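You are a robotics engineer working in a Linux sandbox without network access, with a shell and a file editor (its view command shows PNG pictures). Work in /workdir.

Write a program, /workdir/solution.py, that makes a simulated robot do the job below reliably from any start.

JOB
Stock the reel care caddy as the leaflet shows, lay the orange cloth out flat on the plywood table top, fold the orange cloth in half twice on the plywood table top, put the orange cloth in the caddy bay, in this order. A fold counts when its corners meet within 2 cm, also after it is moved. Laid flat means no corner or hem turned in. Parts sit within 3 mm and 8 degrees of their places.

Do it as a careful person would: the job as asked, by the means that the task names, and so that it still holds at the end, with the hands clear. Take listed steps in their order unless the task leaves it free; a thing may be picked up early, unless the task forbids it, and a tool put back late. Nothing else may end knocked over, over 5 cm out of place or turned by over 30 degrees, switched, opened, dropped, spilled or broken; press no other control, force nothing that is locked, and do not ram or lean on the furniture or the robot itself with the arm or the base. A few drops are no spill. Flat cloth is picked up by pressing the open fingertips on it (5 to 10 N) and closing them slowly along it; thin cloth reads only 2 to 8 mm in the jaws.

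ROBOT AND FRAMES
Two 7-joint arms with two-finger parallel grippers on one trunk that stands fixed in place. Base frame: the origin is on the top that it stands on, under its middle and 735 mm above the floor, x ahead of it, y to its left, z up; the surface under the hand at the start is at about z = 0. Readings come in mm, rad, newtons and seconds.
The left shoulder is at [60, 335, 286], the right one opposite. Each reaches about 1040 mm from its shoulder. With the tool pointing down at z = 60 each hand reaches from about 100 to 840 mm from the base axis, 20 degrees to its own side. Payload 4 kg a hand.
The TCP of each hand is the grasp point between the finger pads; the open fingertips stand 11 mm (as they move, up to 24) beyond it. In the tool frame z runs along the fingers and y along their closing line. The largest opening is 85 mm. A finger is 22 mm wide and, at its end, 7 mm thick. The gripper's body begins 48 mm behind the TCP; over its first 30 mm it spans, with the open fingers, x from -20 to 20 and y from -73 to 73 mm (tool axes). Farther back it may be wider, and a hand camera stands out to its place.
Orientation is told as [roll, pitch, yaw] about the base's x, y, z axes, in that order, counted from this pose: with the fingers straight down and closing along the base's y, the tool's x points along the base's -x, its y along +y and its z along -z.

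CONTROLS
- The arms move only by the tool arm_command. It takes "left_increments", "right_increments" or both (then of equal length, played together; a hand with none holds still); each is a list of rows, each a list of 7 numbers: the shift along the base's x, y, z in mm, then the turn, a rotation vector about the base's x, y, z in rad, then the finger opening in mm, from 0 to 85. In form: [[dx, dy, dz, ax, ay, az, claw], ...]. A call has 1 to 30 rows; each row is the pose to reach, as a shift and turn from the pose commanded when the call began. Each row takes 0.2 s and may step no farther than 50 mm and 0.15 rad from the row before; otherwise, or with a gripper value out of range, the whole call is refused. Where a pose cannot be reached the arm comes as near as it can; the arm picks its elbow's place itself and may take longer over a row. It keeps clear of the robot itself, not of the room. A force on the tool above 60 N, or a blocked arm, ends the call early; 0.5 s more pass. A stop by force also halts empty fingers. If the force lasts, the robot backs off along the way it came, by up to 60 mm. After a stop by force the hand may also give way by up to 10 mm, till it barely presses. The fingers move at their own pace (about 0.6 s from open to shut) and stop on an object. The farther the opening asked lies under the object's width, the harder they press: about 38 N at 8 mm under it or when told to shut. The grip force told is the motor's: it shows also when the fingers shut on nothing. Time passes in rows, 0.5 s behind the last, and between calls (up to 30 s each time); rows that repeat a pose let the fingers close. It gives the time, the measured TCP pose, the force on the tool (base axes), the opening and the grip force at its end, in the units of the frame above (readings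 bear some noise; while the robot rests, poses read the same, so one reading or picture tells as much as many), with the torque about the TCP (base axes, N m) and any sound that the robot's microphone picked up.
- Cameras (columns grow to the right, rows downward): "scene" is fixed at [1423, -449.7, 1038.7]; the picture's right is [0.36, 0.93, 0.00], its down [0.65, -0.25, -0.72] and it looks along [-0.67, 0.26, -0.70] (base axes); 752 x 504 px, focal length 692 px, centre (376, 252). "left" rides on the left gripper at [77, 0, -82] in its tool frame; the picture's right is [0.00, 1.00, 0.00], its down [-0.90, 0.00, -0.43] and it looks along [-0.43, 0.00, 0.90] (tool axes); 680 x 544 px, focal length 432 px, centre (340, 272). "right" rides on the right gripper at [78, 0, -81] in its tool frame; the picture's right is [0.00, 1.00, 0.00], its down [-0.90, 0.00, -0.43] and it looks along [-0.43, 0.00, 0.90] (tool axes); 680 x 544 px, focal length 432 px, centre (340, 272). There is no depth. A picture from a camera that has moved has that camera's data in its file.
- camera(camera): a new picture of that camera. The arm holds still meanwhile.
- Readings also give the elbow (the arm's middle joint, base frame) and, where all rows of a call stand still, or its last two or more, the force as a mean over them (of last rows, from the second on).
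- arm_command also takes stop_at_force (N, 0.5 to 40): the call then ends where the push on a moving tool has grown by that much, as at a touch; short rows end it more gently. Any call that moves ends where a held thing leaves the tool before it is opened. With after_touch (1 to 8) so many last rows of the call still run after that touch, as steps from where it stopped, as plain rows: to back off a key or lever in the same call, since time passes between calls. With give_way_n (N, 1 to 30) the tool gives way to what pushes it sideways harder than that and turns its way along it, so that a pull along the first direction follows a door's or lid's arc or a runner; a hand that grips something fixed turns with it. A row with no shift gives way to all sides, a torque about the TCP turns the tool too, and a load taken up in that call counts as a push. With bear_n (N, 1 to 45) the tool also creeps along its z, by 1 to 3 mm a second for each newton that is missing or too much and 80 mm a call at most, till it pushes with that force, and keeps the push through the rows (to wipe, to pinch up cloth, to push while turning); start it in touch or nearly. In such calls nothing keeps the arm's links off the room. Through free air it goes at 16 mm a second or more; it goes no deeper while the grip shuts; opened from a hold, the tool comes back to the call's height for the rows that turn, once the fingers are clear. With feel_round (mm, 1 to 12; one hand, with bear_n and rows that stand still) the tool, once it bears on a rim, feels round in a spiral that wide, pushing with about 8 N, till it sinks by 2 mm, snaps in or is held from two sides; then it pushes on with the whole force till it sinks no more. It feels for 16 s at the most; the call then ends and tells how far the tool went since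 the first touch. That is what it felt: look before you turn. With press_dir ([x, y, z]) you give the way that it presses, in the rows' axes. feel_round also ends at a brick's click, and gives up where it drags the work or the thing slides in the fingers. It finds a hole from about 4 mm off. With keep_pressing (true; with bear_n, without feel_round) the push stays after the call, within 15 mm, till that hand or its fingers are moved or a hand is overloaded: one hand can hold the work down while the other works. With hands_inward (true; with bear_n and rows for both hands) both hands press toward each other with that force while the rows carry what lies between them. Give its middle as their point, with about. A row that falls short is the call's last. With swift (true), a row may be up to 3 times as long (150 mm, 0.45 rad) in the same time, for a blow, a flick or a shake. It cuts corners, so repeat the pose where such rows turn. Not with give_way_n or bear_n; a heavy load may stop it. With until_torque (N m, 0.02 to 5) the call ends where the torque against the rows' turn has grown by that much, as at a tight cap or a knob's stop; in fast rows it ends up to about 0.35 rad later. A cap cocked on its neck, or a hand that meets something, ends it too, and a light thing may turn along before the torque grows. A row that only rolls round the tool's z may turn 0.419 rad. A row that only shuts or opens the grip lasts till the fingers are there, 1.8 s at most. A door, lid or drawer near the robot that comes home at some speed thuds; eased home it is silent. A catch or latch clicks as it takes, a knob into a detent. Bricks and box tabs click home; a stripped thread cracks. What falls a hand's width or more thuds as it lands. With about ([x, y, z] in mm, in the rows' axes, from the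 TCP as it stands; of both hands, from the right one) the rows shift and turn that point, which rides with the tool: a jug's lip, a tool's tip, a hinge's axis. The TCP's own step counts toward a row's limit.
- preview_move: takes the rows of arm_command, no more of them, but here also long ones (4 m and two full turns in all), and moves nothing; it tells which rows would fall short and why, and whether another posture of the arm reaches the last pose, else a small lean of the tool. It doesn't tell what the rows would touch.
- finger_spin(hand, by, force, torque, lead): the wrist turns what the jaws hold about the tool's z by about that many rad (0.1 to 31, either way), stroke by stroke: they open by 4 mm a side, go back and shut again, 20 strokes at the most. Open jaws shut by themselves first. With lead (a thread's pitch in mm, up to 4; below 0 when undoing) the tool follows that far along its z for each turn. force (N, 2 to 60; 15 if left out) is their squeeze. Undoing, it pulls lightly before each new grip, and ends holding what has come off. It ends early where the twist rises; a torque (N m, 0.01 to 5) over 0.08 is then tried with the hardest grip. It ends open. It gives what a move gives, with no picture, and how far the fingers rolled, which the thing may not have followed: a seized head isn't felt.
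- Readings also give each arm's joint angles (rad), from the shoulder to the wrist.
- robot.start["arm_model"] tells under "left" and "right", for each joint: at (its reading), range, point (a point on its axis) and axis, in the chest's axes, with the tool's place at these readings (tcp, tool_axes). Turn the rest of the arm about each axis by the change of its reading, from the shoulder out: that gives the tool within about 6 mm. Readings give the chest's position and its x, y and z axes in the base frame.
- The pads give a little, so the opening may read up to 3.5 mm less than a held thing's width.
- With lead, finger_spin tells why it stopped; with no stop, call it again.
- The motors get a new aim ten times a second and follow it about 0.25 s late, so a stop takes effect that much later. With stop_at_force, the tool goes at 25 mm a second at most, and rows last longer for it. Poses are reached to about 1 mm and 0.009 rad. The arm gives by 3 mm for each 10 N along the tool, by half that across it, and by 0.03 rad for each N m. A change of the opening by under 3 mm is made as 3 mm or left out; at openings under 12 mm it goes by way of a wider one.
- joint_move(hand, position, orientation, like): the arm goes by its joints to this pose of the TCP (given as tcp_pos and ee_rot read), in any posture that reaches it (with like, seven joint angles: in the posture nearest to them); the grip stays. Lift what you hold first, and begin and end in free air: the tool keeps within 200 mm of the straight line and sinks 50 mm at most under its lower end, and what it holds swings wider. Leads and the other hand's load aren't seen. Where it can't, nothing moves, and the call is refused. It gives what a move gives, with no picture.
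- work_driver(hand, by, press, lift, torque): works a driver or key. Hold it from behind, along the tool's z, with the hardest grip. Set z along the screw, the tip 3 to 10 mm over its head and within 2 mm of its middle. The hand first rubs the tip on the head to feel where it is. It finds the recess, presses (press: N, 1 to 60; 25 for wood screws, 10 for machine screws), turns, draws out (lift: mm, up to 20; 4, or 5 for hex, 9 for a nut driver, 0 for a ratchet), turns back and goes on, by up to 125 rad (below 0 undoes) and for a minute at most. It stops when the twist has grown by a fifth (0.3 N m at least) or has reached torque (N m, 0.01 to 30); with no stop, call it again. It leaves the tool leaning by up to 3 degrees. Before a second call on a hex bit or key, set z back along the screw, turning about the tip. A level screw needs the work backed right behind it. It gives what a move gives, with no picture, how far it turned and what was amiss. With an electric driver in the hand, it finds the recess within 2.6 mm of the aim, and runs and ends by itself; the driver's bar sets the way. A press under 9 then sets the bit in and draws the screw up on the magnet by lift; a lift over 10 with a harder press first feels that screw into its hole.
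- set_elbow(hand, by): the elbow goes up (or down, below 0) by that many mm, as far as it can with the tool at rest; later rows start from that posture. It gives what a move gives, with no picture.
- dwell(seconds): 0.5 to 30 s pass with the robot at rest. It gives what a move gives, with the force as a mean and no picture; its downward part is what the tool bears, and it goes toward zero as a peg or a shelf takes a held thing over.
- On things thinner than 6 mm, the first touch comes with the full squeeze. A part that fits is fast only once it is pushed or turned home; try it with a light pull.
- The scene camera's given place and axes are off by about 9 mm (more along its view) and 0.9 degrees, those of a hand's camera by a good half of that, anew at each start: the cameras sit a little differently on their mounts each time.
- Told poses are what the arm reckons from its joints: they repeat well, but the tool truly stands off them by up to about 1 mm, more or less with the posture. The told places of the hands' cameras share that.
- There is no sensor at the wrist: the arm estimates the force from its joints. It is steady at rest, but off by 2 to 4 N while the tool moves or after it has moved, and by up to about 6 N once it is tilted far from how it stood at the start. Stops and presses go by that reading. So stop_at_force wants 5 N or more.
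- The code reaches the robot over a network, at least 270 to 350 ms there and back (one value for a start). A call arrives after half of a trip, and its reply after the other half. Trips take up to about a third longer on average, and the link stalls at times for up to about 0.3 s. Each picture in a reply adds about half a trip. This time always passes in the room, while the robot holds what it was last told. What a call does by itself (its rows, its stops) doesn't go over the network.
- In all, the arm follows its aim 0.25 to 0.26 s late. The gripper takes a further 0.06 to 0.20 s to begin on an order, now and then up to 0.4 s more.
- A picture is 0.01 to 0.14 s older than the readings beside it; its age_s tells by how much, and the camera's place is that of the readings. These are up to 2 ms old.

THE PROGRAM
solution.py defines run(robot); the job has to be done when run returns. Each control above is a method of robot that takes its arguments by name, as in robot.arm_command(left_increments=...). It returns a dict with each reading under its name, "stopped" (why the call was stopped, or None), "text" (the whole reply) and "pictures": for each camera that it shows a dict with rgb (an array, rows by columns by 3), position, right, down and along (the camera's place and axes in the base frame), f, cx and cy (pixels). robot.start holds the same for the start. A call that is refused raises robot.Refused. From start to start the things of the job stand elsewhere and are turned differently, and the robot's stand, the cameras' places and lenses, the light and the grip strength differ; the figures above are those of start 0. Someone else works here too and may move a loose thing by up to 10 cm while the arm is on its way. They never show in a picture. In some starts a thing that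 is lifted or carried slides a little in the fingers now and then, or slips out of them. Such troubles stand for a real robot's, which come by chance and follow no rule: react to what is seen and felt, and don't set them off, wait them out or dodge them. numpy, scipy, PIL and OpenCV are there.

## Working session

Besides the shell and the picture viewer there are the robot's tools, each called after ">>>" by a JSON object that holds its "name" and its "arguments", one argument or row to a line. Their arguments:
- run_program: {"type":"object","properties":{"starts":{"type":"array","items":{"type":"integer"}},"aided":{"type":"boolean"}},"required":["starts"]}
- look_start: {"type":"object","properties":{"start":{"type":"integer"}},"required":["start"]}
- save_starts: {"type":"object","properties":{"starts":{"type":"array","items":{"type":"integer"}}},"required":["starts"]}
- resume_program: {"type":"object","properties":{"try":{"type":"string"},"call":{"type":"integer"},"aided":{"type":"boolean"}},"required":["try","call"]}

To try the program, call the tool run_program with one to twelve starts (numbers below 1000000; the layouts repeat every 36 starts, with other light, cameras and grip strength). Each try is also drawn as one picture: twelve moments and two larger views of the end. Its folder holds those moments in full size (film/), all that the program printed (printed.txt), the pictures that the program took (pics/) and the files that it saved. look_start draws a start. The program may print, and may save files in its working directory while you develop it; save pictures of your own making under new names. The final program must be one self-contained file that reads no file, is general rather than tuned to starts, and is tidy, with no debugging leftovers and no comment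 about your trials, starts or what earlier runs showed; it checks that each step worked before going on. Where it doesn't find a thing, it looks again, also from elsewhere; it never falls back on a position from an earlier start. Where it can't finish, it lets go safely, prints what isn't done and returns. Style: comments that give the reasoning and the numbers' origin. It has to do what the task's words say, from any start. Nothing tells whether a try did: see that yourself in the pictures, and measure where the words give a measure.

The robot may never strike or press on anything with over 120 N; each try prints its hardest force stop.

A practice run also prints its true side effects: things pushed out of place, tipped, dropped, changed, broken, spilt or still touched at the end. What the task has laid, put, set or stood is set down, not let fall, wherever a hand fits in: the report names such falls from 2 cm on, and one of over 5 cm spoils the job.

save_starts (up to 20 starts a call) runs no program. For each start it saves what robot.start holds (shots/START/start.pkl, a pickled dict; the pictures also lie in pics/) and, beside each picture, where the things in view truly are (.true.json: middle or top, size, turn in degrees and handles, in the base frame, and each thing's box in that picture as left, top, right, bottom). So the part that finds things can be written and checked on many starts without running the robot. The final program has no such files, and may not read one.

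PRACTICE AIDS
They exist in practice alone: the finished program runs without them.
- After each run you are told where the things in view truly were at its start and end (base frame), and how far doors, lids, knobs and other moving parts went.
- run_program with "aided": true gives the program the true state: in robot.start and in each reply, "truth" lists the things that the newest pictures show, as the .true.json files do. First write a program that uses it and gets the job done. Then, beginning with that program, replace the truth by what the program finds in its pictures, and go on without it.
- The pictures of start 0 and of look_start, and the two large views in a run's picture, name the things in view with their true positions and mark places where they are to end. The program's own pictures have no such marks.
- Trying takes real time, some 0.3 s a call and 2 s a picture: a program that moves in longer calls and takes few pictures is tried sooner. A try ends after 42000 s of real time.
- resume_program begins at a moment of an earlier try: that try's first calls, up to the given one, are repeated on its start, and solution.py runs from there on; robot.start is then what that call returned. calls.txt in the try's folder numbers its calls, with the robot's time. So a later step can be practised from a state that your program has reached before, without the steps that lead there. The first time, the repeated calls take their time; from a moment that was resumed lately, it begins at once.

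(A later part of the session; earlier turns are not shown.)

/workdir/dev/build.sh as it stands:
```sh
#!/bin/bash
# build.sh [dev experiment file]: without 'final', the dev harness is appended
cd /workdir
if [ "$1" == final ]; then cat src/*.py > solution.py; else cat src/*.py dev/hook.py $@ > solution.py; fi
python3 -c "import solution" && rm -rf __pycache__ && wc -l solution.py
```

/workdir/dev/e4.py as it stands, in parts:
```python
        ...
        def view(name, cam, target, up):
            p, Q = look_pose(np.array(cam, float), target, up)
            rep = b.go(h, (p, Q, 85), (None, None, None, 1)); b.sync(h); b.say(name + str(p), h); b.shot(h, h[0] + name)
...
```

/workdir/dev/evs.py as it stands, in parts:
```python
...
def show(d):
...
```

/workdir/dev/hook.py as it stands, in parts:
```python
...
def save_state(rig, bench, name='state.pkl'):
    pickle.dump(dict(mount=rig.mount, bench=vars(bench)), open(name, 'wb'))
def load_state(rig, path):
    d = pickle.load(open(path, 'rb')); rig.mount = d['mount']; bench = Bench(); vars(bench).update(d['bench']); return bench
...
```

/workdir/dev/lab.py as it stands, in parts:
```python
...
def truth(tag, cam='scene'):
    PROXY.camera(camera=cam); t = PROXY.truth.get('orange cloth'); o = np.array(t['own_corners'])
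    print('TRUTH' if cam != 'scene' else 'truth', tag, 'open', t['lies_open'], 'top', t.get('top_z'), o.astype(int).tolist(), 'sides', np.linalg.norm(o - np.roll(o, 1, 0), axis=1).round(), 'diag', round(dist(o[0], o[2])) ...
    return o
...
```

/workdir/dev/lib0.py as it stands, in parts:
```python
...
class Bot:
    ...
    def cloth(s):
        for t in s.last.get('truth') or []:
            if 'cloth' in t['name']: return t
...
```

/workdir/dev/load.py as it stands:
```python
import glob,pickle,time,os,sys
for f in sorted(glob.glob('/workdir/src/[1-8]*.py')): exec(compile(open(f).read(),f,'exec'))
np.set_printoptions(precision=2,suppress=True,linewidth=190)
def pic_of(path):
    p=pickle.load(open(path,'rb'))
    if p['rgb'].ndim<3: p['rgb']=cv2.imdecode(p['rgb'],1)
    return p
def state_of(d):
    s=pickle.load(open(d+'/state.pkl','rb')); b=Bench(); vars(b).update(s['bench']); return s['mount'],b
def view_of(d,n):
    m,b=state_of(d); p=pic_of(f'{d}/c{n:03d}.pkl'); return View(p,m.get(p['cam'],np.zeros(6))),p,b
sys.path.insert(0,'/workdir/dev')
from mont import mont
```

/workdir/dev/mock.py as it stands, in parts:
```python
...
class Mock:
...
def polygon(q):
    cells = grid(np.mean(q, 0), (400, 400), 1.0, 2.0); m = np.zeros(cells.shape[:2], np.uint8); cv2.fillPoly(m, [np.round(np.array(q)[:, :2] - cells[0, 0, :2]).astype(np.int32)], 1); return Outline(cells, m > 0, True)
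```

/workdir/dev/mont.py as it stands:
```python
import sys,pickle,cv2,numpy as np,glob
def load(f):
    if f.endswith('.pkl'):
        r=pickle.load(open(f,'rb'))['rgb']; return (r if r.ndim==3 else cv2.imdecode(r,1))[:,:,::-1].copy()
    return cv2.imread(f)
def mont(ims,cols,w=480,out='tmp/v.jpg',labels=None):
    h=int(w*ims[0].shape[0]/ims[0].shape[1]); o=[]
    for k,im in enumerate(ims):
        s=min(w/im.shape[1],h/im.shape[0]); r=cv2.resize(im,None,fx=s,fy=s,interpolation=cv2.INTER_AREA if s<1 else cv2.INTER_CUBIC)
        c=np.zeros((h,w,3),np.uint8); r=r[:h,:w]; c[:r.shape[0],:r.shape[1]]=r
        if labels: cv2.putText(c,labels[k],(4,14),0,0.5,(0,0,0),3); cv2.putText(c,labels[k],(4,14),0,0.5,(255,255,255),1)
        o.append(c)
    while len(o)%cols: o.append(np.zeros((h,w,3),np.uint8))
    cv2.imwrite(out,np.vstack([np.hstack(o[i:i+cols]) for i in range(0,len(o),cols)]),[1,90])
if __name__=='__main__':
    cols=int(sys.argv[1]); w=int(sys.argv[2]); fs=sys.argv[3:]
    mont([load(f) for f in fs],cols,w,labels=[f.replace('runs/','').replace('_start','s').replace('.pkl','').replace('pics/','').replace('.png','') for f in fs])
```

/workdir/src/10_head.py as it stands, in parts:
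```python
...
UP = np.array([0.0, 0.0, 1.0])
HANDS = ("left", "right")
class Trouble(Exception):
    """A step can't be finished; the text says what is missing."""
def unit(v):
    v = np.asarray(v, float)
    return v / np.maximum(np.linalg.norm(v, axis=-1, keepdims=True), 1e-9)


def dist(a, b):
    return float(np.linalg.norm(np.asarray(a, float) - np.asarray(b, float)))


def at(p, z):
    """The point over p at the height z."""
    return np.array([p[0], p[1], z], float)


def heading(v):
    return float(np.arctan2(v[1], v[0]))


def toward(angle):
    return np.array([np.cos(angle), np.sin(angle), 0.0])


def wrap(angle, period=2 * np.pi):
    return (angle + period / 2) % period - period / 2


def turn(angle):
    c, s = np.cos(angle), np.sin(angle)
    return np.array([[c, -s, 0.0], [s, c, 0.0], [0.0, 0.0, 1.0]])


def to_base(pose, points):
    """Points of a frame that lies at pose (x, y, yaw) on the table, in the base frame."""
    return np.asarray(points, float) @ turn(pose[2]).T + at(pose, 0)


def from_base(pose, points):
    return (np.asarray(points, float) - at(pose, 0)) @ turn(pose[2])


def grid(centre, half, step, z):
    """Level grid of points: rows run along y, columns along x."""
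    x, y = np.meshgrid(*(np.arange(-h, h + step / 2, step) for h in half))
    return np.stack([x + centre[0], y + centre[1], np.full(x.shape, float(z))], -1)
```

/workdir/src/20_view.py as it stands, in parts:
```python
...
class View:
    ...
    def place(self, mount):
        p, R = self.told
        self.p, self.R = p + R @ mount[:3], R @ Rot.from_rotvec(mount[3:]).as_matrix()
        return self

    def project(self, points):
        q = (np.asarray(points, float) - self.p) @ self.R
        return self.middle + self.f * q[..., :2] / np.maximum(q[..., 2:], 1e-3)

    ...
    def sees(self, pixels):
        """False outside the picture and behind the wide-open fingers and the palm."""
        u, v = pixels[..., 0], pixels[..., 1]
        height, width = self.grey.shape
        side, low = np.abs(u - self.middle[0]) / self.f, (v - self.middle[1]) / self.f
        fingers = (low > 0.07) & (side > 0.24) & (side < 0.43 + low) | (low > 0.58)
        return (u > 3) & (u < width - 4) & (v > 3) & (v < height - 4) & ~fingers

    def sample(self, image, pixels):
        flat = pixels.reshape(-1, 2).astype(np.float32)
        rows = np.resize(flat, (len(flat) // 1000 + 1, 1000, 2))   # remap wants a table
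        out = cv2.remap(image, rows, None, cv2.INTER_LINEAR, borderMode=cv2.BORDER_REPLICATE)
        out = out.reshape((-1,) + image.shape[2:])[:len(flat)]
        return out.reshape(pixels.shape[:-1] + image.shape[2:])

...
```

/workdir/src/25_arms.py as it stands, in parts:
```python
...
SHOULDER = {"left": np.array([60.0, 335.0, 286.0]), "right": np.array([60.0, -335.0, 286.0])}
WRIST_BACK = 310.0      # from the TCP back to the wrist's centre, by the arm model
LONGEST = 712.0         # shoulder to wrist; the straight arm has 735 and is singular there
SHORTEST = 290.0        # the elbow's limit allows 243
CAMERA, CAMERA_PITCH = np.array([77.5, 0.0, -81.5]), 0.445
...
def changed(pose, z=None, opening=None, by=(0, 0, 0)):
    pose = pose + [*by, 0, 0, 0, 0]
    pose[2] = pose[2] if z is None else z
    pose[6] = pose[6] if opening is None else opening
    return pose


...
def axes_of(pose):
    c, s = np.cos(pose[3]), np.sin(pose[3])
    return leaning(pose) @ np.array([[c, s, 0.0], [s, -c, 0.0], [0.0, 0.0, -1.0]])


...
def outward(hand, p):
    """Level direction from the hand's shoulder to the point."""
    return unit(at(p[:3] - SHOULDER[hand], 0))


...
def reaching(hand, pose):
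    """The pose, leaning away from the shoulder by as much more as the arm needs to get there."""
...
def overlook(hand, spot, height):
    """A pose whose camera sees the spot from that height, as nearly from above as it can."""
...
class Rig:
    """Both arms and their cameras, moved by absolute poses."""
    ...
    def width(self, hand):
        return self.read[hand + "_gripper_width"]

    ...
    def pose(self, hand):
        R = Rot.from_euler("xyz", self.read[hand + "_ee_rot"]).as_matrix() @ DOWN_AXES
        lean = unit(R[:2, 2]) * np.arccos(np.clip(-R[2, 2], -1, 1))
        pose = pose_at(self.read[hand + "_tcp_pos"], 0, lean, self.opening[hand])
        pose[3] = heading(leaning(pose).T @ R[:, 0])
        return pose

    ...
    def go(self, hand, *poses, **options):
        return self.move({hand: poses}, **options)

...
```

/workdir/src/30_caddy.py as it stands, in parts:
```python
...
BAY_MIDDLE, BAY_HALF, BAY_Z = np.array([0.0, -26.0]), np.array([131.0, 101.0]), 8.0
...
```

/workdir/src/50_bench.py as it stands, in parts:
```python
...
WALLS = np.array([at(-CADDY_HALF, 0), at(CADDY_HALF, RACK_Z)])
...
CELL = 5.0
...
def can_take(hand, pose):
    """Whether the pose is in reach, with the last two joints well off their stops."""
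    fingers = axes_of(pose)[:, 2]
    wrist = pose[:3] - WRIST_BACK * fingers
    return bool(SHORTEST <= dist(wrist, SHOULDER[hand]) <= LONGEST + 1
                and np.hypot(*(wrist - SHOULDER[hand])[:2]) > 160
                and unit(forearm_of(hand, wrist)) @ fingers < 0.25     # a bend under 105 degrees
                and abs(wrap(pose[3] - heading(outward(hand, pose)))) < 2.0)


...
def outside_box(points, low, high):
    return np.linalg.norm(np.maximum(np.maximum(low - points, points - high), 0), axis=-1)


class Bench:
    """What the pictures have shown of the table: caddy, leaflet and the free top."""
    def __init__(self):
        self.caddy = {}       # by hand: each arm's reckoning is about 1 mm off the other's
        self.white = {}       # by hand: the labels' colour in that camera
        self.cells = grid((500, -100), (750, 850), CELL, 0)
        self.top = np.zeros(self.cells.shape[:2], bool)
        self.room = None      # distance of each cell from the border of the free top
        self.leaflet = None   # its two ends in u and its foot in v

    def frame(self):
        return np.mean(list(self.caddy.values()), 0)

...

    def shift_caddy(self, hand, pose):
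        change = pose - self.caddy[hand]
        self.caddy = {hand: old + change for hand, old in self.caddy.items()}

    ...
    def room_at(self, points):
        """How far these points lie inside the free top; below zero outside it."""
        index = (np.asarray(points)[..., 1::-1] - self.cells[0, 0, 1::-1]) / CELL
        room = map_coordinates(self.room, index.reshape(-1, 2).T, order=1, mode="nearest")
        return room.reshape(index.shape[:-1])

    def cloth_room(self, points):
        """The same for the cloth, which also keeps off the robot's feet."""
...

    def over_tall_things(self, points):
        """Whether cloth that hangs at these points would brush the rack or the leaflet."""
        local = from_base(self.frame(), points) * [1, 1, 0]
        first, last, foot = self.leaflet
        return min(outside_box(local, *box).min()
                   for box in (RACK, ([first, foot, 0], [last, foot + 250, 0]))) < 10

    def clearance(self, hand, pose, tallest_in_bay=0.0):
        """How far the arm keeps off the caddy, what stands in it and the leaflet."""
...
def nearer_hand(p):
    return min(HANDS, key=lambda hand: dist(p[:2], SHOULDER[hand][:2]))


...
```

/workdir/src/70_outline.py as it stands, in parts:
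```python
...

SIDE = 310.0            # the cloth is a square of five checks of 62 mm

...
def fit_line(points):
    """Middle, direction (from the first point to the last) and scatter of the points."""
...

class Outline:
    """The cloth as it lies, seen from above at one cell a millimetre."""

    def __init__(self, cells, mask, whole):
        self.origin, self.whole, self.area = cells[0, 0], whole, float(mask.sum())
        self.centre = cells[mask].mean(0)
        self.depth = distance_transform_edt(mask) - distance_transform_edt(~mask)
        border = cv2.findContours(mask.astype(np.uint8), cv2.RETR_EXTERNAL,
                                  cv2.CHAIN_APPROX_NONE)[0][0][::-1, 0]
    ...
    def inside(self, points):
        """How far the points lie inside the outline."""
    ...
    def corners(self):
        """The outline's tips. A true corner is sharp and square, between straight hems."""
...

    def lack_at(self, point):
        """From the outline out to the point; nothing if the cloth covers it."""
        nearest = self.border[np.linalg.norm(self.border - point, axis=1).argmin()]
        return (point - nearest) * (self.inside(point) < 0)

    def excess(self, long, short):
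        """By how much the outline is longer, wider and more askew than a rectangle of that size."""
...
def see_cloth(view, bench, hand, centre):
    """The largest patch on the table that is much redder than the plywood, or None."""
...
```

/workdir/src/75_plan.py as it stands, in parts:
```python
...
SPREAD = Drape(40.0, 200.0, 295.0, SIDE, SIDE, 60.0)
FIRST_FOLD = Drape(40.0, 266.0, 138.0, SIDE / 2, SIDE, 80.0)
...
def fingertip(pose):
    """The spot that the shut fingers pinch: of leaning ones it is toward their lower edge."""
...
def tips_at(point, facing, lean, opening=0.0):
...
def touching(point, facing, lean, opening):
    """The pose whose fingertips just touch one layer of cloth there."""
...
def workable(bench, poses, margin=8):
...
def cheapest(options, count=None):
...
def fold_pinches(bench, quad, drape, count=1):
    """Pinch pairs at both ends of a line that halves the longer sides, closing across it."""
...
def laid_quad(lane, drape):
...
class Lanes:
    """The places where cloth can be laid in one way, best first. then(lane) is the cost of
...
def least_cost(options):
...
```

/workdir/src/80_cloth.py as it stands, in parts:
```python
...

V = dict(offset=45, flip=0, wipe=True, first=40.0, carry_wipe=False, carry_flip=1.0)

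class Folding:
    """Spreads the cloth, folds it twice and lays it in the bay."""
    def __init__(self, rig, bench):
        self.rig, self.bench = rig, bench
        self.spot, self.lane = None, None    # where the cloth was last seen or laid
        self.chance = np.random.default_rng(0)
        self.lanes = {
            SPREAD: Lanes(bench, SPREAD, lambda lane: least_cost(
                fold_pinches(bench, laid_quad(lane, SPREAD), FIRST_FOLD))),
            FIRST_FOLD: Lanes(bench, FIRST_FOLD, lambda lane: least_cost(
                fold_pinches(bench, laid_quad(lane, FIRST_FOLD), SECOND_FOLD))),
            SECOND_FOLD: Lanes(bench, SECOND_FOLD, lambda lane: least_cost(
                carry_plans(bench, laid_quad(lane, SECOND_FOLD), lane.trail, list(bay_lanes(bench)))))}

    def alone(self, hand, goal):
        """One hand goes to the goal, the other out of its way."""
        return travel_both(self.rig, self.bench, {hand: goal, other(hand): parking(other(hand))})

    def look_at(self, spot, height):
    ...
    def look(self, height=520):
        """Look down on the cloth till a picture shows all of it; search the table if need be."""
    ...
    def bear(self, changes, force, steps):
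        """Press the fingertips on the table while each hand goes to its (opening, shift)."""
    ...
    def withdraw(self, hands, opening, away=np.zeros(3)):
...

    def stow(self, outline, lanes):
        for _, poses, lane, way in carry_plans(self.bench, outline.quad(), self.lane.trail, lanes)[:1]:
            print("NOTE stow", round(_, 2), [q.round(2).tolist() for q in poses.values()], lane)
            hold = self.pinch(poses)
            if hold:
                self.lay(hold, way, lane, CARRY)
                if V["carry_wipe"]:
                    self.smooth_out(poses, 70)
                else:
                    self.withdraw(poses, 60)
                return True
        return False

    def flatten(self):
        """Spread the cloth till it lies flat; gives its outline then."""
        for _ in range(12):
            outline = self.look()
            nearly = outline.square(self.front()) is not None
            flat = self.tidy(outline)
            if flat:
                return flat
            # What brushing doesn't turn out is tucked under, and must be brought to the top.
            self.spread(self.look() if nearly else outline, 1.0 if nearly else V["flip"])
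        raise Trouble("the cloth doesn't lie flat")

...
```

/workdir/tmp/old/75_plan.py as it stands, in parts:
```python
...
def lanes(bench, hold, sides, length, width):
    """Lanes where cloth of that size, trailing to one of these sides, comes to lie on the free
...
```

View /workdir/tmp/v.jpg

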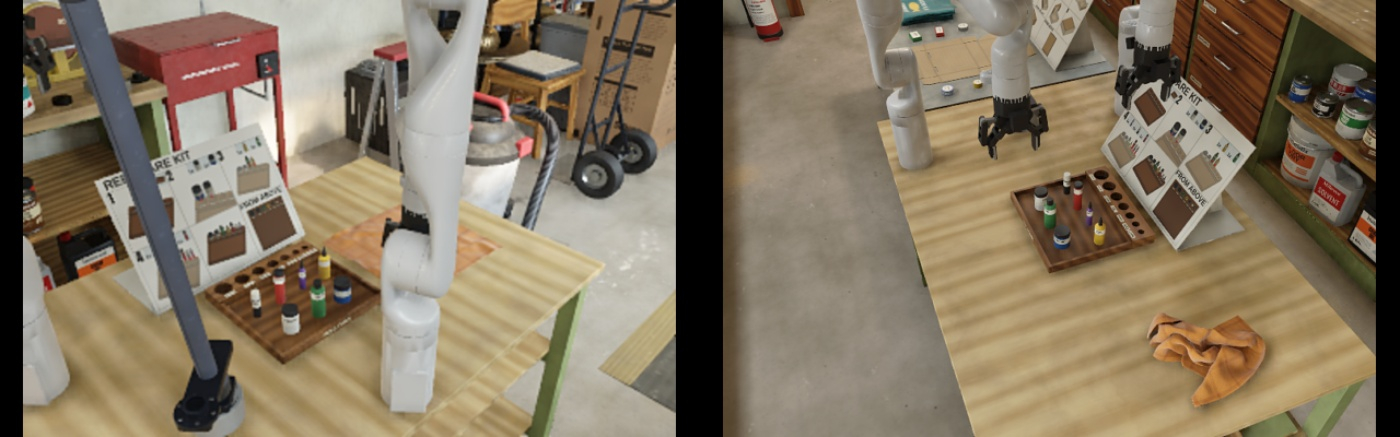

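```bash
cd /workdir; cp -r src tmp/src_029; python3 - <<'E'
import re
p='src/50_bench.py'; s=open(p).read()
s=s.replace('''    def shift_caddy(self, hand, pose):''','''    def front_edge(self):
        """A point on the table's edge in front of the bay, and the way in from it."""
        rays = to_base(self.frame(), grid((100, -400), (500, 250), CELL, 0).transpose(1, 0, 2)[::4])
        marks = np.array([ray[(self.room_at(ray) > 0).argmax()] for ray in rays
                          if (self.room_at(ray) > 0).any()])
        # Where the top wasn't seen it seems to end early: take the line that most marks are on.
        near = max((np.abs(np.cross(marks - a, unit(b - a))[:, 2]) < 4
                    for a, b in itertools.combinations(marks[::2], 2)), key=np.sum)
        middle, along, _ = fit_line(marks[near])
        return middle, np.cross(UP, along)

    def shift_caddy(self, hand, pose):''')
s=s.replace('''    def over_tall_things(self, points):''','''    def off_caddy(self, points):
        return outside_box(from_base(self.frame(), points) * [1, 1, 0], *WALLS)

    def over_tall_things(self, points):''')
open(p,'w').write(s)
p='src/70_outline.py'; s=open(p).read()
s=s.replace('''    def lack_at(self, point):''','''    def follow(self, quad, shows):
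        """The figure, shifted and turned till those points of its border that show lie on the
        outline; None if they don't."""
        def placed(x, points):
            return to_base([*quad.mean(0)[:2] + x[:2], x[2] / 100], points - at(quad.mean(0), 0))

        marks = border_of(quad, 30)
        marks = marks[shows(marks)]
        fit = least_squares(lambda x: self.inside(placed(x, marks)), np.full(3, 0.1), loss="soft_l1",
                            diff_step=0.1)
        return placed(fit.x, quad) if len(marks) > 15 and np.median(np.abs(fit.fun)) < 3 else None

    def lack_at(self, point):''')
s=s.replace('''class Outline:''','''def border_of(quad, count):
    return np.concatenate([np.linspace(a, b, count, endpoint=False)
                           for a, b in zip(quad, np.roll(quad, -1, 0))])


class Outline:''')
s=s.replace('''SIDE = 310.0            # the cloth is a square of five checks of 62 mm''','''SIDE = 310.0            # the cloth's side, measured as it lies flat''')
open(p,'w').write(s)
E
cat > src/77_edge.py <<'E'
# -------------------------------------------------------- taking the cloth by its faces

# A pinch from above shifts folded layers against each other by 10 mm and more. So the folded
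# cloth is slid till a hem juts over the table's edge, and taken there between the flat pads.
# Its four corners are listed counterclockwise, beginning with the two of that hem.
DEPTH = 28.0                    # of the pads' 37 mm, this much takes the hem
TAKING = np.radians(60)         # lean of the fingers as they take it
LAYING = np.radians([40, 30, 20, 10])   # and as they lay it: the most that the arm can do


def axis_of(quad):
    """The way from the hem into the cloth."""
    return unit(at(quad[2] + quad[3] - quad[0] - quad[1], 0))


def hem_first(quad, outward):
    return np.roll(quad, -np.argmax((quad + np.roll(quad, -1, 0)) @ outward), 0)


def moved(quad, shift, angle):
    middle = at(quad.mean(0), 0)
    return (quad - middle) @ turn(angle).T + middle + shift


def clamp(hand, point, axis, lean, opening=0.0):
    """The fingertips at the point, closing along the axis and leaning toward it."""
    facing = heading(outward(hand, point))
    return tips_at(point, facing + wrap(heading(axis) + np.pi / 2 - facing, np.pi), axis * lean, opening)


def taking(hand, quad):
    """Poses from above, round the hem, and onto it."""
    axis = axis_of(quad)
    tip = at((quad[0] + quad[1]) / 2, 2) + axis * DEPTH
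    return [clamp(hand, tip - axis * back + UP * up, axis, lean, 70) for back, up, lean in
            ((50, 120, TAKING / 2), (55, 25, TAKING), (40, 0, TAKING), (0, 0, TAKING))]


def folding_over(hand, tip, axis, goal, lean):
    """Poses that bring the held hem up, over the fold and down to the goal. The way is a roof of
    45 degrees, on which the cloth hangs slack, so that what lies on the table stays there."""
    span = dist(tip[:2], goal[:2])
    return [clamp(hand, tip + (goal - tip) * [share, share, 0] + UP * up, axis, tilt) for share, up, tilt in
            ((0.06, 0.16 * span, 0.8), (0.3, 0.42 * span, 0.3), (0.5, 0.52 * span, 0),
             (0.72, 0.42 * span, 0), (0.92, 0.22 * span, -0.7 * lean), (1, 17, -lean))]


def all_workable(bench, hand, poses):
    return all(workable(bench, {hand: pose}, 4) for pose in poses)


def overhangs(bench, length, then):
    """(cost, hand, quad) of places where cloth of that length can be taken at the table's edge;
    then(hand, quad) is the cost of going on from there."""
    middle, inward = bench.front_edge()
    places = []
    for along, askew, hand in itertools.product(np.arange(-600, 601, 25), np.radians(np.arange(-40, 41, 10)), HANDS):
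        # The pad is 22 mm wide; its nearer corner stays 5 mm off the table.
        tip = middle + np.cross(inward, UP) * along - inward * (5 + 11 * abs(np.sin(askew)))
        quad = to_base([*tip[:2], heading(inward) + askew],
                       [[s - DEPTH, t * SIDE / 4, 0] for s, t in ((0, 1), (0, -1), (length, -1), (length, 1))])
        if (bench.off_caddy(border_of(quad, 10)).min() > 20 and bench.cloth_room(quad[2:]).min() > 15
                and all_workable(bench, hand, taking(hand, quad))):
            strain = max(dist(pose[:3] - WRIST_BACK * axes_of(pose)[:, 2], SHOULDER[hand]) for pose in taking(hand, quad))
            places.append((2 * askew ** 2 + max(strain - 660, 0) / 100 + then(hand, quad), hand, quad))
    return [place for place in cheapest(places, 12) if place[0] < np.inf]


def laying_lean(bench, hand, quad):
    """The most that the hand can lean as it folds this cloth over; None if it can't."""
    axis = axis_of(quad)
    tip, goal = (quad[0] + quad[1]) / 2 + axis * DEPTH, (quad[2] + quad[3]) / 2 - axis * DEPTH
    return next((lean for lean in LAYING if all_workable(
        bench, hand, folding_over(hand, tip, axis, goal + 15 * axis, lean))), None)


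def slides(bench, quad, target):
    """(cost, hand, poses) that slide the cloth to the target under two pressing fingertips."""
    shift = at(target.mean(0) - quad.mean(0), 0)
    least, plans = wrap(heading(axis_of(target)) - heading(axis_of(quad))), []
    spot = at(quad.mean(0), 0) + 10 * axis_of(quad)
    for angle, early in itertools.product({least, least - 2 * np.pi * np.sign(least) * (abs(least) > 2.4)}, (1, 3)):
        steps = [(shift * t ** early, angle * (1 - (1 - t) ** early)) for t in np.linspace(0, 1, 9)]
        if min(bench.off_caddy(border_of(moved(quad, *step), 8)).min() for step in steps[1:]) < 10:
            continue
        for hand, facing, lean in itertools.product(HANDS, np.radians(np.arange(-120, 121, 20)), (0, 0.2, 0.4, 0.6)):
            poses = (touching(moved(np.array([spot, 2 * quad.mean(0) - spot]), *step)[0] * [1, 1, 0], facing + step[1],
                              toward(facing + step[1]) * lean, 60) for step in steps)
            poses = list(itertools.takewhile(lambda pose: workable(bench, {hand: pose}), poses))
            if len(poses) == len(steps):
                twist = max(abs(wrap(pose[3] - heading(outward(hand, pose)))) for pose in poses)
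                plans.append((np.linalg.norm(shift) / 400 + 0.15 * abs(angle) + 2 * lean + 0.1 * twist + 0.1 * early, hand, poses))
    return cheapest(plans)


def into_bay(bench, hand):
    """(cost, poses) that lay the hanging cloth in the bay, its fold first; cheapest first."""
    caddy, hang, plans = bench.frame(), SIDE / 2 - DEPTH, []
    for quarter, lean in itertools.product(range(4), LAYING):
        trail, spare = toward(caddy[2] + quarter * np.pi / 2), BAY_HALF[quarter % 2] - SIDE / 4
        # The fold comes down 20 mm inside one wall and is dragged off it.
        first = to_base(caddy, at(BAY_MIDDLE, BAY_Z)) + trail * (BAY_HALF[quarter % 2] - 20)
        drag = min(spare * 2 - 38, 45)
        poses = [clamp(hand, first - trail * back + UP * up, trail, tilt * lean) for back, up, tilt in
                 ((0, hang + 45, 0), (10, hang + 8, 0.3), (35 + drag / 2, hang - 30, 0.6),
                  (hang - 20 + drag, 45, 1), (hang + drag, 18, 1))]
        # The shut fingers and their links clear the wall that they lean over.
        walls = [[changed(pose, by=UP * 20) for pose in poses[-1:]], poses[:-1]]
        if all_workable(bench, hand, walls[0] + walls[1]) and abs(np.diff(np.unwrap([pose[3] for pose in poses]))).max() < 1:
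            plans.append(((LAYING[0] - lean) * 2 - drag / 45, poses))
    return cheapest(plans)


E
cat > dev/t31.py <<'E'
exec(open('/workdir/dev/load.py').read())
for s in sys.argv[1:]:
    m,b=state_of(f'runs/009_start{s}'); e=b.front_edge(); print('==',s,from_base(b.frame(),e[0]).round(1),np.degrees(heading(e[1])-b.frame()[2]).round(2))
    t=time.time()
    def then(hand,q):
        l=laying_lean(b,hand,q); return np.inf if l is None else 2*(LAYING[0]-l)
    O=overhangs(b,SIDE,then)
    for c,h,q in O[:5]: print('  strip %.2f'%c,h,from_base(b.frame(),(q[0]+q[1])/2)[:2].round(),np.degrees(heading(axis_of(q))-heading(e[1])).round(),np.degrees(laying_lean(b,h,q)).round())
    O2=overhangs(b,SIDE/2,lambda h,q:0)
    for c,h,q in O2[:3]: print('  square %.2f'%c,h,from_base(b.frame(),(q[0]+q[1])/2)[:2].round(),np.degrees(heading(axis_of(q))-heading(e[1])).round())
    print('  t %.1f'%(time.time()-t)); t=time.time()
    q=O[0][2]; sq=np.array([q[2],q[3],(q[0]+q[3])/2,(q[1]+q[2])/2])
    print('  slides',[(round(p[0][0],2),p[0][1]) if p else None for p in (slides(b,sq,x[2]) for x in O2[:6])],'t %.1f'%(time.time()-t))
    print('  bay',[(round(c,2),np.degrees(p[-1][3:6]).round().tolist()) for c,p in into_bay(b,O2[0][1])[:4]])
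E
python3 dev/t31.py 0 24 1 31
```

```text
== 0 [ 158.3 -396.4    0. ] 90.22
  strip 1.29 right [ 149. -432.] -20.0 10.0
  strip 1.31 right [ 204. -431.] -10.0 10.0
  strip 1.60 right [  94. -431.] -30.0 10.0
  strip 2.02 right [  40. -430.] -40.0 10.0
  strip 2.02 right [  65. -430.] -40.0 10.0
  square 0.00 right [-167. -431.] 0.0
  square 0.00 right [-142. -431.] 0.0
  square 0.00 right [-117. -430.] 0.0
  t 0.5
  slides [(np.float64(3.15), 'right'), (np.float64(3.09), 'right'), (np.float64(2.42), 'right'), (np.float64(1.53), 'right'), (np.float64(1.47), 'right'), (np.float64(1.41), 'right')] t 0.9
  bay [(np.float64(-1.0), [90.0, 40.0, 0.0]), (np.float64(-0.65), [90.0, 30.0, 0.0]), (np.float64(-0.65), [90.0, -30.0, -0.0]), (np.float64(-0.3), [90.0, 20.0, 0.0])]
== 24 [ 197.4 -394.1    0. ] 89.65
  strip 0.41 right [ 192. -429.] -10.0 30.0
  strip 0.76 right [ 217. -429.] -10.0 20.0
  strip 0.94 right [ 138. -429.] -20.0 20.0
  strip 0.94 right [ 163. -429.] -20.0 20.0
  strip 1.19 right [ 242. -429.] -10.0 10.0
  square 0.00 right [-103. -425.] 0.0
  square 0.00 right [ -78. -425.] 0.0
  square 0.00 right [ -53. -426.] 0.0
  t 0.5
  slides [(np.float64(2.45), 'right'), (np.float64(2.4), 'right'), (np.float64(1.91), 'right'), (np.float64(1.45), 'right'), (np.float64(1.4), 'right'), (np.float64(1.34), 'right')] t 0.8
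  bay [(np.float64(-1.0), [90.0, 40.0, 0.0]), (np.float64(-1.0), [90.0, -40.0, -0.0]), (np.float64(-0.65), [90.0, 30.0, 0.0]), (np.float64(-0.65), [90.0, -30.0, -0.0])]
== 1 [ 123.7 -367.2    0. ] 85.2
  strip 0.00 right [ 246. -411.] -0.0 40.0
  strip 0.00 right [ 270. -413.] -0.0 40.0
  strip 0.00 right [ 295. -415.] -0.0 40.0
  strip 0.00 right [ 320. -417.] -0.0 40.0
  strip 0.00 right [ 345. -419.] -0.0 40.0
  square 0.00 right [ 171. -404.] -0.0
  square 0.00 right [ 196. -406.] -0.0
  square 0.00 right [ 221. -408.] -0.0
  t 0.4
  slides [None, None, None, None, (np.float64(1.1), 'right'), (np.float64(1.11), 'right')] t 0.4
  bay [(np.float64(-1.0), [45.0, 28.0, -28.0]), (np.float64(-1.0), [45.0, -28.0, 28.0]), (np.float64(-0.65), [45.0, 21.0, -21.0]), (np.float64(-0.65), [45.0, -21.0, 21.0])]
== 31 [ 160. -350.    0.] 99.38
  strip 0.00 right [ 289. -362.] 0.0 40.0
  strip 0.00 right [ 313. -358.] -0.0 40.0
  strip 0.00 right [ 338. -354.] -0.0 40.0
  strip 0.00 right [ 363. -350.] 0.0 40.0
  strip 0.00 right [ 387. -346.] -0.0 40.0
  square 0.00 right [ 190. -378.] -0.0
  square 0.00 right [ 215. -374.] -0.0
  square 0.00 right [ 239. -370.] 0.0
  t 0.4
  slides [None, None, (np.float64(1.13), 'right'), (np.float64(1.12), 'right'), (np.float64(1.11), 'right'), (np.float64(1.12), 'right')] t 0.2
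  bay []
```

```bash
cd /workdir; python3 - <<'E'
p='src/50_bench.py'; s=open(p).read()
a=s.index('    def front_edge(self):'); b=s.index('    def shift_caddy')
s=s[:a]+'''    def find_edge(self, hand, view):
        """Fit a line to the table's edge in front of the bay; False if it doesn't show."""
        rays = to_base(self.frame(), grid((200, -400), (400, 200), 1, 0).transpose(1, 0, 2)[::15])
        pixels = view.project(rays)
        tones = view.sample(view.tones(self.white[hand]), pixels)
        rise = gaussian_filter1d(tones[..., 0] + tones[..., 1], 3, axis=1, order=1)
        rise *= ~maximum_filter1d(~view.sees(pixels), 25, axis=1)
        marks = rays[np.arange(len(rays)), rise.argmax(1)][rise.max(1) > 0.008]
        if len(marks) < 15:
            return False
        near = max((np.abs(np.cross(marks - a, unit(b - a))[:, 2]) < 2
                    for a, b in itertools.combinations(marks, 2)), key=np.sum)
        middle, along, _ = fit_line(marks[near])
        self.edge = middle, np.cross(UP, along)
        return near.sum() > 12 and along @ toward(self.frame()[2]) > 0.95

'''+s[b:]
s=s.replace('''        self.leaflet = None   # its''','''        self.edge = None      # a point on the table's edge in front of the bay, and the way in
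        self.leaflet = None   # its''')
s=s.replace('''                and np.hypot(*(wrist - SHOULDER[hand])[:2]) > 160
''','''                and np.hypot(*(wrist - SHOULDER[hand])[:2]) > 160
                and np.hypot(*wrist[:2]) > 150                         # off the trunk
''')
open(p,'w').write(s)
p='src/77_edge.py'; s=open(p).read()
s=s.replace("bench.front_edge()","bench.edge").replace("(0.92, 0.22 * span, -0.7 * lean), (1, 17, -lean))]","(0.92, 0.22 * span, -0.7 * lean), (1, 32 - 20 * lean, -lean))]")
open(p,'w').write(s)
E
cat > dev/t32.py <<'E'
exec(open('/workdir/dev/load.py').read())
for d in sorted(glob.glob('runs/009_*')):
    out=[]
    for f in sorted(glob.glob(d+'/c*.pkl')):
        v,p,b=view_of(d,int(f[-7:-4]))
        if p['cam']=='right' and p['position'][2]>500 and b.find_edge('right',v): e=b.edge; out.append((f[-7:-4],from_base(b.frame(),e[0])[:2].round(1).tolist(),round(float(np.degrees(heading(e[1])-b.frame()[2])),2)))
    print(d[5:],out)
m,b=state_of('runs/009_start31')
_w=workable
def workable(bench,poses,margin=8):
    (h,p),=poses.items(); r=_w(bench,poses,margin)
    if not r: print(p.round(2),can_take(h,p),bench.clearance(h,p).round())
    return r
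into_bay(b,'right')
E
python3 dev/t32.py
```

```text
009_start0 [('030', [460.0, -399.2], 90.13)]
009_start1 [('028', [349.4, -399.0], 90.19)]
009_start15 [('031', [310.6, -399.1], 90.25)]
009_start2 [('030', [460.0, -397.8], 90.15)]
009_start24 [('030', [467.5, -401.0], 90.0)]
009_start3 [('030', [460.0, -397.1], 90.05)]
009_start31 [('028', [460.0, -398.8], 90.19)]
009_start33 [('028', [460.0, -399.8], 90.2)]
009_start4 [('030', [467.5, -398.2], 90.22)]
009_start5 [('030', [467.5, -401.8], 90.15)]
009_start6 [('030', [460.0, -399.3], 90.16)]
009_start7 [('019', [145.0, -399.1], 89.99), ('030', [467.5, -399.6], 90.3)]
[ 204.08 -173.39   64.39    0.79    0.49   -0.49    0.  ] False 22.0
[ 206.5  -175.81   66.78    0.79    0.37   -0.37    0.  ] False 30.0
[ 209.18 -178.49   68.55    0.79    0.25   -0.25    0.  ] False 32.0
[ 212.04 -181.35   69.64    0.79    0.12   -0.12    0.  ] False 34.0
[ 208.34 -277.23   64.39   -0.79    0.49    0.49    0.  ] False 27.0
[ 210.76 -274.8    66.78   -0.79    0.37    0.37    0.  ] False 30.0
[ 213.44 -272.12   68.55   -0.79    0.25    0.25    0.  ] False 32.0
[ 216.3  -269.26   69.64   -0.79    0.12    0.12    0.  ] False 34.0
[ 190.23 -159.54  166.48    0.79   -0.15    0.15    0.  ] False 123.0
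[ 189.36 -158.67  166.7     0.79   -0.11    0.11    0.  ] False 123.0
[ 188.48 -157.79  166.87    0.79   -0.07    0.07    0.  ] False 123.0
[ 187.59 -156.9   166.97    0.79   -0.04    0.04    0.  ] False 123.0
[ 307.92 -177.61   64.39   -0.79   -0.49   -0.49    0.  ] True -28.0
[ 305.5  -180.04   66.78   -0.79   -0.37   -0.37    0.  ] True -28.0
[ 302.82 -182.72   68.55   -0.79   -0.25   -0.25    0.  ] True -20.0
[ 299.96 -185.58   69.64   -0.79   -0.12   -0.12    0.  ] True -9.0
```

```bash
cd /workdir; sed -i 's/^SHORTEST = 290.0 /SHORTEST = 270.0 /' src/25_arms.py; python3 - <<'E'
p='src/80_cloth.py'; s=open(p).read()
a=s.index('    def stow(self, outline, lanes):'); b=s.index('    def flatten(self):')
s=s[:a]+'''    def take_hem(self, quad, places):
        """Slide the cloth to one of these overhangs and grip its hem; gives (hand, quad) or None."""
        rig, bench = self.rig, self.bench
        plans = [(cost + extra, slider, poses, hand, target) for cost, hand, target in places
                 for extra, slider, poses in slides(bench, quad, target)[:1]]
        for cost, slider, poses, hand, target in cheapest(plans, 1):
            print("NOTE slide", round(cost, 2), slider, poses[0].round(2), poses[-1].round(2), target[:, :2].round().tolist())
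            if not self.alone(slider, reaching(slider, changed(poses[0], by=70 * UP))):
                return None
            rig.go(slider, changed(poses[0], by=8 * UP), step=15)
            self.bear({slider: (poses[0][6], np.zeros(3))}, 6, 1)
            down = rig.pose(slider)[2] - poses[0][2]
            rig.go(slider, *(changed(pose, by=down * UP) for pose in poses), step=14, bear_n=6, press_dir=[0, 0, -1])
            self.withdraw([slider], poses[0][6])
            quad = moved(quad, at(target.mean(0) - quad.mean(0), 0), heading(axis_of(target)) - heading(axis_of(quad)))
            outline = self.look_at(quad.mean(0), 320)
            seen = outline and outline.follow(quad, lambda marks: (marks - bench.edge[0]) @ bench.edge[1] > 5)
            print("NOTE slid", quad[:, :2].round().tolist(), None if seen is None else (seen - quad)[:, :2].round().tolist())
            if seen is None or np.abs(seen - quad).max() > 15:
                return None
            # The pads go by the table's edge, so they take a little more or less of the hem.
            axis = axis_of(seen)
            tip = at((seen[0] + seen[1]) / 2, 2) + axis * DEPTH
            tip -= axis * ((tip - (target[0] + target[1]) / 2 - axis_of(target) * DEPTH) @ bench.edge[1]) / (axis @ bench.edge[1])
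            way = taking(hand, tip, axis)
            if not self.alone(hand, way[0]):
                return None
            rig.go(hand, *way[1:3], step=25)
            rig.go(hand, way[3], step=8)
            rig.go(hand, *(changed(way[3], opening=opening) for opening in (50, 30, 15, 0, 0)))
            return hand, seen
        return None

    def let_slip(self, hand):
        """Open a little and draw the fingers back off the hem."""
        rig = self.rig
        here = changed(rig.pose(hand), opening=V["slip"])
        rig.go(hand, here, here)
        back = changed(here, by=-45 * axes_of(here)[:, 2])
        rig.go(hand, reaching(hand, back), reaching(hand, changed(back, by=70 * UP)), step=12)

    def fold_over(self, quad, hems):
        """Fold the strip: bring its hem over onto the far one, corner on corner. hems is the
        side on which its corners lie."""
        rig, bench = self.rig, self.bench
        taken = self.take_hem(quad, self.strip_places)
        if not taken:
            return False
        near, far = (0, 3) if (quad[0] - quad[1]) @ hems > 0 else (1, 2)
        hand, quad = taken
        axis, tip, lean = axis_of(quad), fingertip(rig.pose(hand)), V.get("lean") or laying_lean(bench, hand, quad) or LAYING[-1]
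        depth, aside = np.array([axis, np.cross(UP, axis)]) @ (tip - quad[near])

        def over(quad):
            axis = axis_of(quad)
            goal = quad[far] - axis * (depth + V["spare"]) + np.cross(UP, axis) * aside
            return folding_over(hand, tip, axis, goal, lean)

        rig.go(hand, *over(quad)[:4], step=14)
        # The lower half may have slid: look at what shows of it ahead of the fingers.
        here = fingertip(rig.pose(hand))
        outline = see_cloth(rig.look(hand), bench, hand, here)
        print("NOTE over", round(depth, 1), round(aside, 1), quad[far], [c.point[:2].round() for c in outline.corners()] if outline else None)
        V["mid"](hand)
        rig.go(hand, *over(quad)[4:], step=10)
        V["mid"](hand)
        self.let_slip(hand)
        self.spot = (quad.mean(0) + (quad[2] + quad[3]) / 2) / 2
        self.hem = axis
        return True

    def stow(self, quad):
        rig = self.rig
        taken = self.take_hem(quad, self.square_places)
        if not taken:
            return False
        hand, quad = taken
        axis, tip = axis_of(quad), fingertip(rig.pose(hand))
        poses = into_bay(self.bench, hand)[0][1]
        V["mid"](hand)
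        rig.go(hand, *(clamp(hand, tip + axis * on + UP * up, axis, lean) for on, up, lean in
                       ((12, 40, 0.8), (60, 115, 0.3), (90, poses[0][2] - 24, 0))), poses[0], step=18)
        V["mid"](hand)
        rig.go(hand, *poses[1:], step=12)
        V["mid"](hand)
        self.let_slip(hand)
        self.spot, self.hem = to_base(self.bench.frame(), at(BAY_MIDDLE, 0)), -unit(at(poses[0][:3] - poses[-1][:3], 0))
        return True

'''+s[b:]
a=s.index('        self.lanes = {'); b=s.index('    def alone(self')
s=s[:a]+'''        self.hem = None                      # the way to the hem that was laid last
        spot = to_base(bench.frame(), (230, -300, 0))
        hand = nearer_hand(spot)
        if not (self.alone(hand, overlook(hand, spot, 480)) and bench.find_edge(hand, rig.look(hand))):
            raise Trouble("the table's edge wasn't found")

        def fold_cost(hand, quad):
            lean = laying_lean(bench, hand, quad)
            return np.inf if lean is None else 2 * (LAYING[0] - lean)

        self.strip_places = overhangs(bench, SIDE, fold_cost)
        self.square_places = overhangs(bench, SIDE / 2, lambda hand, quad: dist(
            quad.mean(0), self.strip_places[0][2][2:].mean(0)) / 400)
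        self.lanes = {
            SPREAD: Lanes(bench, SPREAD, lambda lane: least_cost(
                fold_pinches(bench, laid_quad(lane, SPREAD), FIRST_FOLD))),
            FIRST_FOLD: Lanes(bench, FIRST_FOLD, lambda lane: 0)}

'''+s[b:]
s=s.replace("carry_wipe=False, carry_flip=1.0)","slip=20.0, spare=5.0, mid=lambda hand: 0)")
open(p,'w').write(s)
p='src/77_edge.py'; s=open(p).read()
s=s.replace('''def taking(hand, quad):
    """Poses from above, round the hem, and onto it."""
    axis = axis_of(quad)
    tip = at((quad[0] + quad[1]) / 2, 2) + axis * DEPTH
''','''def taking(hand, tip, axis):
    """Poses from above, round the hem, and onto it."""
''')
s=s.replace('''        if (bench.off_caddy(border_of(quad, 10)).min() > 20 and bench.cloth_room(quad[2:]).min() > 15
                and all_workable(bench, hand, taking(hand, quad))):
            strain = max(dist(pose[:3] - WRIST_BACK * axes_of(pose)[:, 2], SHOULDER[hand]) for pose in taking(hand, quad))''','''        if bench.off_caddy(border_of(quad, 10)).min() < 20 or bench.cloth_room(quad[2:]).min() < 15:
            continue
        poses = taking(hand, tip, axis_of(quad))
        if all_workable(bench, hand, poses):
            strain = max(dist(pose[:3] - WRIST_BACK * axes_of(pose)[:, 2], SHOULDER[hand]) for pose in poses)''')
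open(p,'w').write(s)
E
cat > dev/x5.py <<'E'
def cloth_truth(tag):
    t = PROXY.truth.get('orange cloth'); o = np.array(t['own_corners']); D = np.linalg.norm(o[:, None] - o, axis=2)
    print('TRUTH', tag, 'open', t['lies_open'], 'top', t['top_z'], o.astype(int).tolist(), 'gaps', {'%d%d' % (j, i): int(D[i, j]) for i in range(4) for j in range(i) if D[i, j] < 90})
def peek(tag):
    RIG.robot.camera(camera='scene'); cloth_truth(tag)
def dev_run(robot):
    global RIG
    rig = RIG = Rig(robot); bench = load_state(rig, '/workdir/runs/010_start24/state.pkl'); save_state(rig, bench)
    for hand in HANDS: rig.opening[hand] = 85.0 if rig.width(hand) > 80 else rig.width(hand)
    F = Folding(rig, bench); F.spot = np.array([480., -250, 0]); V['mid'] = lambda hand: peek('mid'); V['lean'] = np.radians(15)
    ol = F.look(400); cloth_truth('begin'); quad = hem_first(ol.quad(), np.array([-1., 0, 0]))
    F.strip_places = [p for p in F.strip_places if abs(heading(axis_of(p[2])) - np.radians(70)) < 0.1]
    print(F.fold_over(quad, np.array([0, -1., 0])))
    ol = F.look(280); cloth_truth('fold2'); print('NOTE excess', ol.excess(SIDE / 2, SIDE / 2))
E
cat >> dev/mock.py <<'E'
E
cat > dev/t33.py <<'E'
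exec(open('/workdir/dev/mock.py').read())
for s in map(int, sys.argv[1:]):
    m, b = state_of(f'runs/010_start{s}'); robot = Mock(); rig = Rig(robot); rig.look=lambda h:None
    b.edge=to_base(b.frame(),(200,-399,0)),toward(b.frame()[2]+np.pi/2); Bench.find_edge=lambda *a:True; see_cloth=lambda *a:None
    t=time.time(); F = Folding(rig, b); print('== start', s, 'cpu %.1f'%(time.time()-t))
    lane=F.lanes[FIRST_FOLD].all[0][1]; q=polygon(laid_quad(lane,FIRST_FOLD)).quad() if s!=24 else np.array([[324,-340,2],[630,-298,2],[610,-140,2],[304,-182,2.]])
    _m=moved; last=[]
    def moved(*a):
        last[:]=[_m(*a)]; return last[0]
    F.look_at=lambda spot,h: polygon(last[0]+[2,1,0])
    k=0 if dist(q[0],q[1])<200 else 1; q=np.roll(q,k,0)
    if s==24: q=hem_first(q,np.array([-1.,0,0]))
    t=time.time(); print(F.fold_over(q,lane.trail),'clock',robot.clock,'cpu %.1f'%(time.time()-t))
    sq=hem_first(polygon(to_base([*F.spot[:2],heading(F.hem)],[[77,77,0],[-77,77,0],[-77,-77,0],[77,-77,0]])).quad(),F.hem)
    t=time.time(); print(F.stow(sq),'clock',robot.clock,'cpu %.1f'%(time.time()-t)); moved=_m
E
python3 dev/t33.py 24 0 1 31
```

```text
== start 24 cpu 0.7
NOTE slide 1.58 right [ 476.91 -238.64   19.22   -0.35    0.      0.     60.  ] [ 643.58 -274.05   19.22    0.91    0.      0.     60.  ] [[539.0, -423.0], [691.0, -450.0], [745.0, -145.0], [592.0, -118.0]]
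NOTE slid [[537.0, -421.0], [693.0, -451.0], [747.0, -146.0], [590.0, -117.0]] [[1.0, 2.0], [1.0, 1.0], [2.0, 1.0], [2.0, 2.0]]
NOTE over 25.0 -79.6 [ 592.83 -115.49    2.  ] None
True clock 42.00000000000001 cpu 1.2
NOTE slide 1.75 right [ 655.63 -216.25   19.22    1.75    0.      0.     60.  ] [ 630.15 -350.38   19.22   -1.39    0.      0.     60.  ] [[539.0, -423.0], [691.0, -450.0], [718.0, -297.0], [566.0, -270.0]]
NOTE slid [[540.0, -422.0], [691.0, -449.0], [717.0, -298.0], [566.0, -271.0]] [[2.0, 2.0], [2.0, 1.0], [2.0, 1.0], [2.0, 2.0]]
True clock 94.7 cpu 2.5
== start 0 cpu 0.7
NOTE slide 2.54 right [ 400.   -250.5    19.22   -0.35    0.      0.     60.  ] [ 638.6  -293.29   19.22    0.7     0.      0.     60.  ] [[489.0, -397.0], [623.0, -475.0], [778.0, -206.0], [644.0, -129.0]]
NOTE slid [[489.0, -397.0], [624.0, -475.0], [779.0, -207.0], [644.0, -129.0]] [[2.0, 2.0], [2.0, 1.0], [2.0, 1.0], [2.0, 1.0]]
NOTE over 26.3 78.0 [ 780.85 -205.67    2.  ] None
True clock 44.20000000000001 cpu 0.4
NOTE slide 1.65 right [ 669.49 -242.25   19.22    1.4     0.      0.     60.  ] [ 630.44 -349.75   19.22   -1.4     0.      0.     60.  ] [[539.0, -422.0], [692.0, -449.0], [718.0, -297.0], [566.0, -270.0]]
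NOTE slid [[540.0, -422.0], [691.0, -449.0], [718.0, -297.0], [566.0, -271.0]] [[2.0, 2.0], [2.0, 1.0], [2.0, 1.0], [2.0, 2.0]]
True clock 92.2 cpu 2.4
== start 1 cpu 0.6
NOTE slide 1.18 right [ 574.29 -339.85   19.22   -1.05    0.      0.     60.  ] [ 354.64 -521.44   19.22    0.52    0.      0.     60.  ] [[183.0, -583.0], [293.0, -693.0], [512.0, -474.0], [402.0, -364.0]]
NOTE slid [[184.0, -584.0], [293.0, -693.0], [512.0, -473.0], [403.0, -364.0]] [[2.0, 1.0], [2.0, 1.0], [2.0, 1.0], [2.0, 1.0]]
NOTE over 25.4 77.1 [ 513.73 -472.11    2.  ] None
True clock 45.6 cpu 1.3
NOTE slide 1.71 right [ 397.41 -479.45   19.22    1.05    0.      0.     60.  ] [ 282.17 -558.58   19.22   -2.09    0.      0.     60.  ] [[166.0, -566.0], [275.0, -675.0], [385.0, -566.0], [275.0, -456.0]]
NOTE slid [[166.0, -566.0], [275.0, -675.0], [384.0, -566.0], [275.0, -457.0]] [[2.0, 1.0], [2.0, 1.0], [2.0, 1.0], [2.0, 1.0]]
True clock 99.5 cpu 1.5
== start 31 cpu 0.6
NOTE slide 1.54 right [ 648.41 -327.4    19.22   -1.05    0.      0.     60.  ] [ 317.59 -627.63   19.22    0.26    0.      0.     60.  ] [[146.0, -690.0], [256.0, -799.0], [475.0, -580.0], [365.0, -470.0]]
NOTE slid [[146.0, -689.0], [256.0, -799.0], [475.0, -580.0], [365.0, -470.0]] [[2.0, 2.0], [2.0, 2.0], [2.0, 2.0], [2.0, 2.0]]
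NOTE over 25.2 78.0 [ 476.98 -578.61    2.  ] None
True clock 49.50000000000001 cpu 1.2
NOTE slide 1.7 right [ 360.03 -585.3    19.22    0.7     0.      0.     60.  ] [ 245.11 -664.77   19.22   -2.44    0.      0.     60.  ] [[128.0, -672.0], [238.0, -781.0], [348.0, -672.0], [238.0, -562.0]]
NOTE slid [[129.0, -672.0], [238.0, -781.0], [347.0, -672.0], [238.0, -563.0]] [[2.0, 1.0], [2.0, 1.0], [2.0, 1.0], [2.0, 1.0]]
True clock 103.00000000000001 cpu 1.6
```

```bash
cd /workdir; dev/build.sh dev/x5.py; python3 -c "import ast;ast.parse(open('solution.py').read())"
```

```text
2258 solution.py
```

>>> {"name": "resume_program", "arguments": {
  "try": "010_start24",
  "call": 90,
  "aided": true
}}

```text
start 24: the program ran to its end; ended at 244 s after 10 calls; force stops 0; side effects: none; picture: runs/030_start24/film.png
truly, at the start (base frame, mm): grease jar middle [465.0, -77.0, 32.0], turned 42.0 degrees; polish jar middle [325.0, -77.0, 36.0], turned -42.0 degrees; cleaner bottle middle [395.0, -80.0, 52.0], turned 0.0 degrees; reel oil bottle middle [490.0, 8.0, 49.0], turned 57.0 degrees; swab tube middle [363.0, 6.0, 49.0], turned -19.0 degrees; wax stick middle [300.0, 3.0, 40.0], turned -57.0 degrees; graphite tube middle [427.0, 10.0, 46.0], turned 19.0 degrees; orange cloth middle [845.0, 69.0, 23.0], its own corners [[796.0, -14.0, 8.0], [857.0, 46.0, 1.0], [923.0, 28.0, 1.0], [770.0, 147.0, 1.0]], 23% lying open; plywood table top top [395.0, -2.0, 0.0], turned 0.0 degrees; caddy bay top [395.0, -28.0, 8.0], turned 0.0 degrees; caddy leaflet middle [401.0, 266.0, 133.0], turned 0.0 degrees; reel care caddy middle [395.0, -2.0, 14.0], turned 0.0 degrees
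truly, at the end (base frame, mm): grease jar middle [465.0, -77.0, 32.0], turned 42.0 degrees; polish jar middle [325.0, -77.0, 36.0], turned -42.0 degrees; cleaner bottle middle [395.0, -80.0, 52.0], turned 0.0 degrees; reel oil bottle middle [490.0, 8.0, 49.0], turned 57.0 degrees; swab tube middle [363.0, 6.0, 49.0], turned -19.0 degrees; wax stick middle [300.0, 3.0, 40.0], turned -57.0 degrees; graphite tube middle [427.0, 10.0, 46.0], turned 19.0 degrees; orange cloth middle [472.0, -241.0, 4.0], its own corners [[324.0, -340.0, 2.0], [630.0, -298.0, 3.0], [641.0, -291.0, 1.0], [330.0, -328.0, 1.0]], 50% lying open; plywood table top top [395.0, -2.0, 0.0], turned 0.0 degrees; caddy bay top [395.0, -28.0, 8.0], turned 0.0 degrees; caddy leaflet middle [401.0, 266.0, 133.0], turned 0.0 degrees
```

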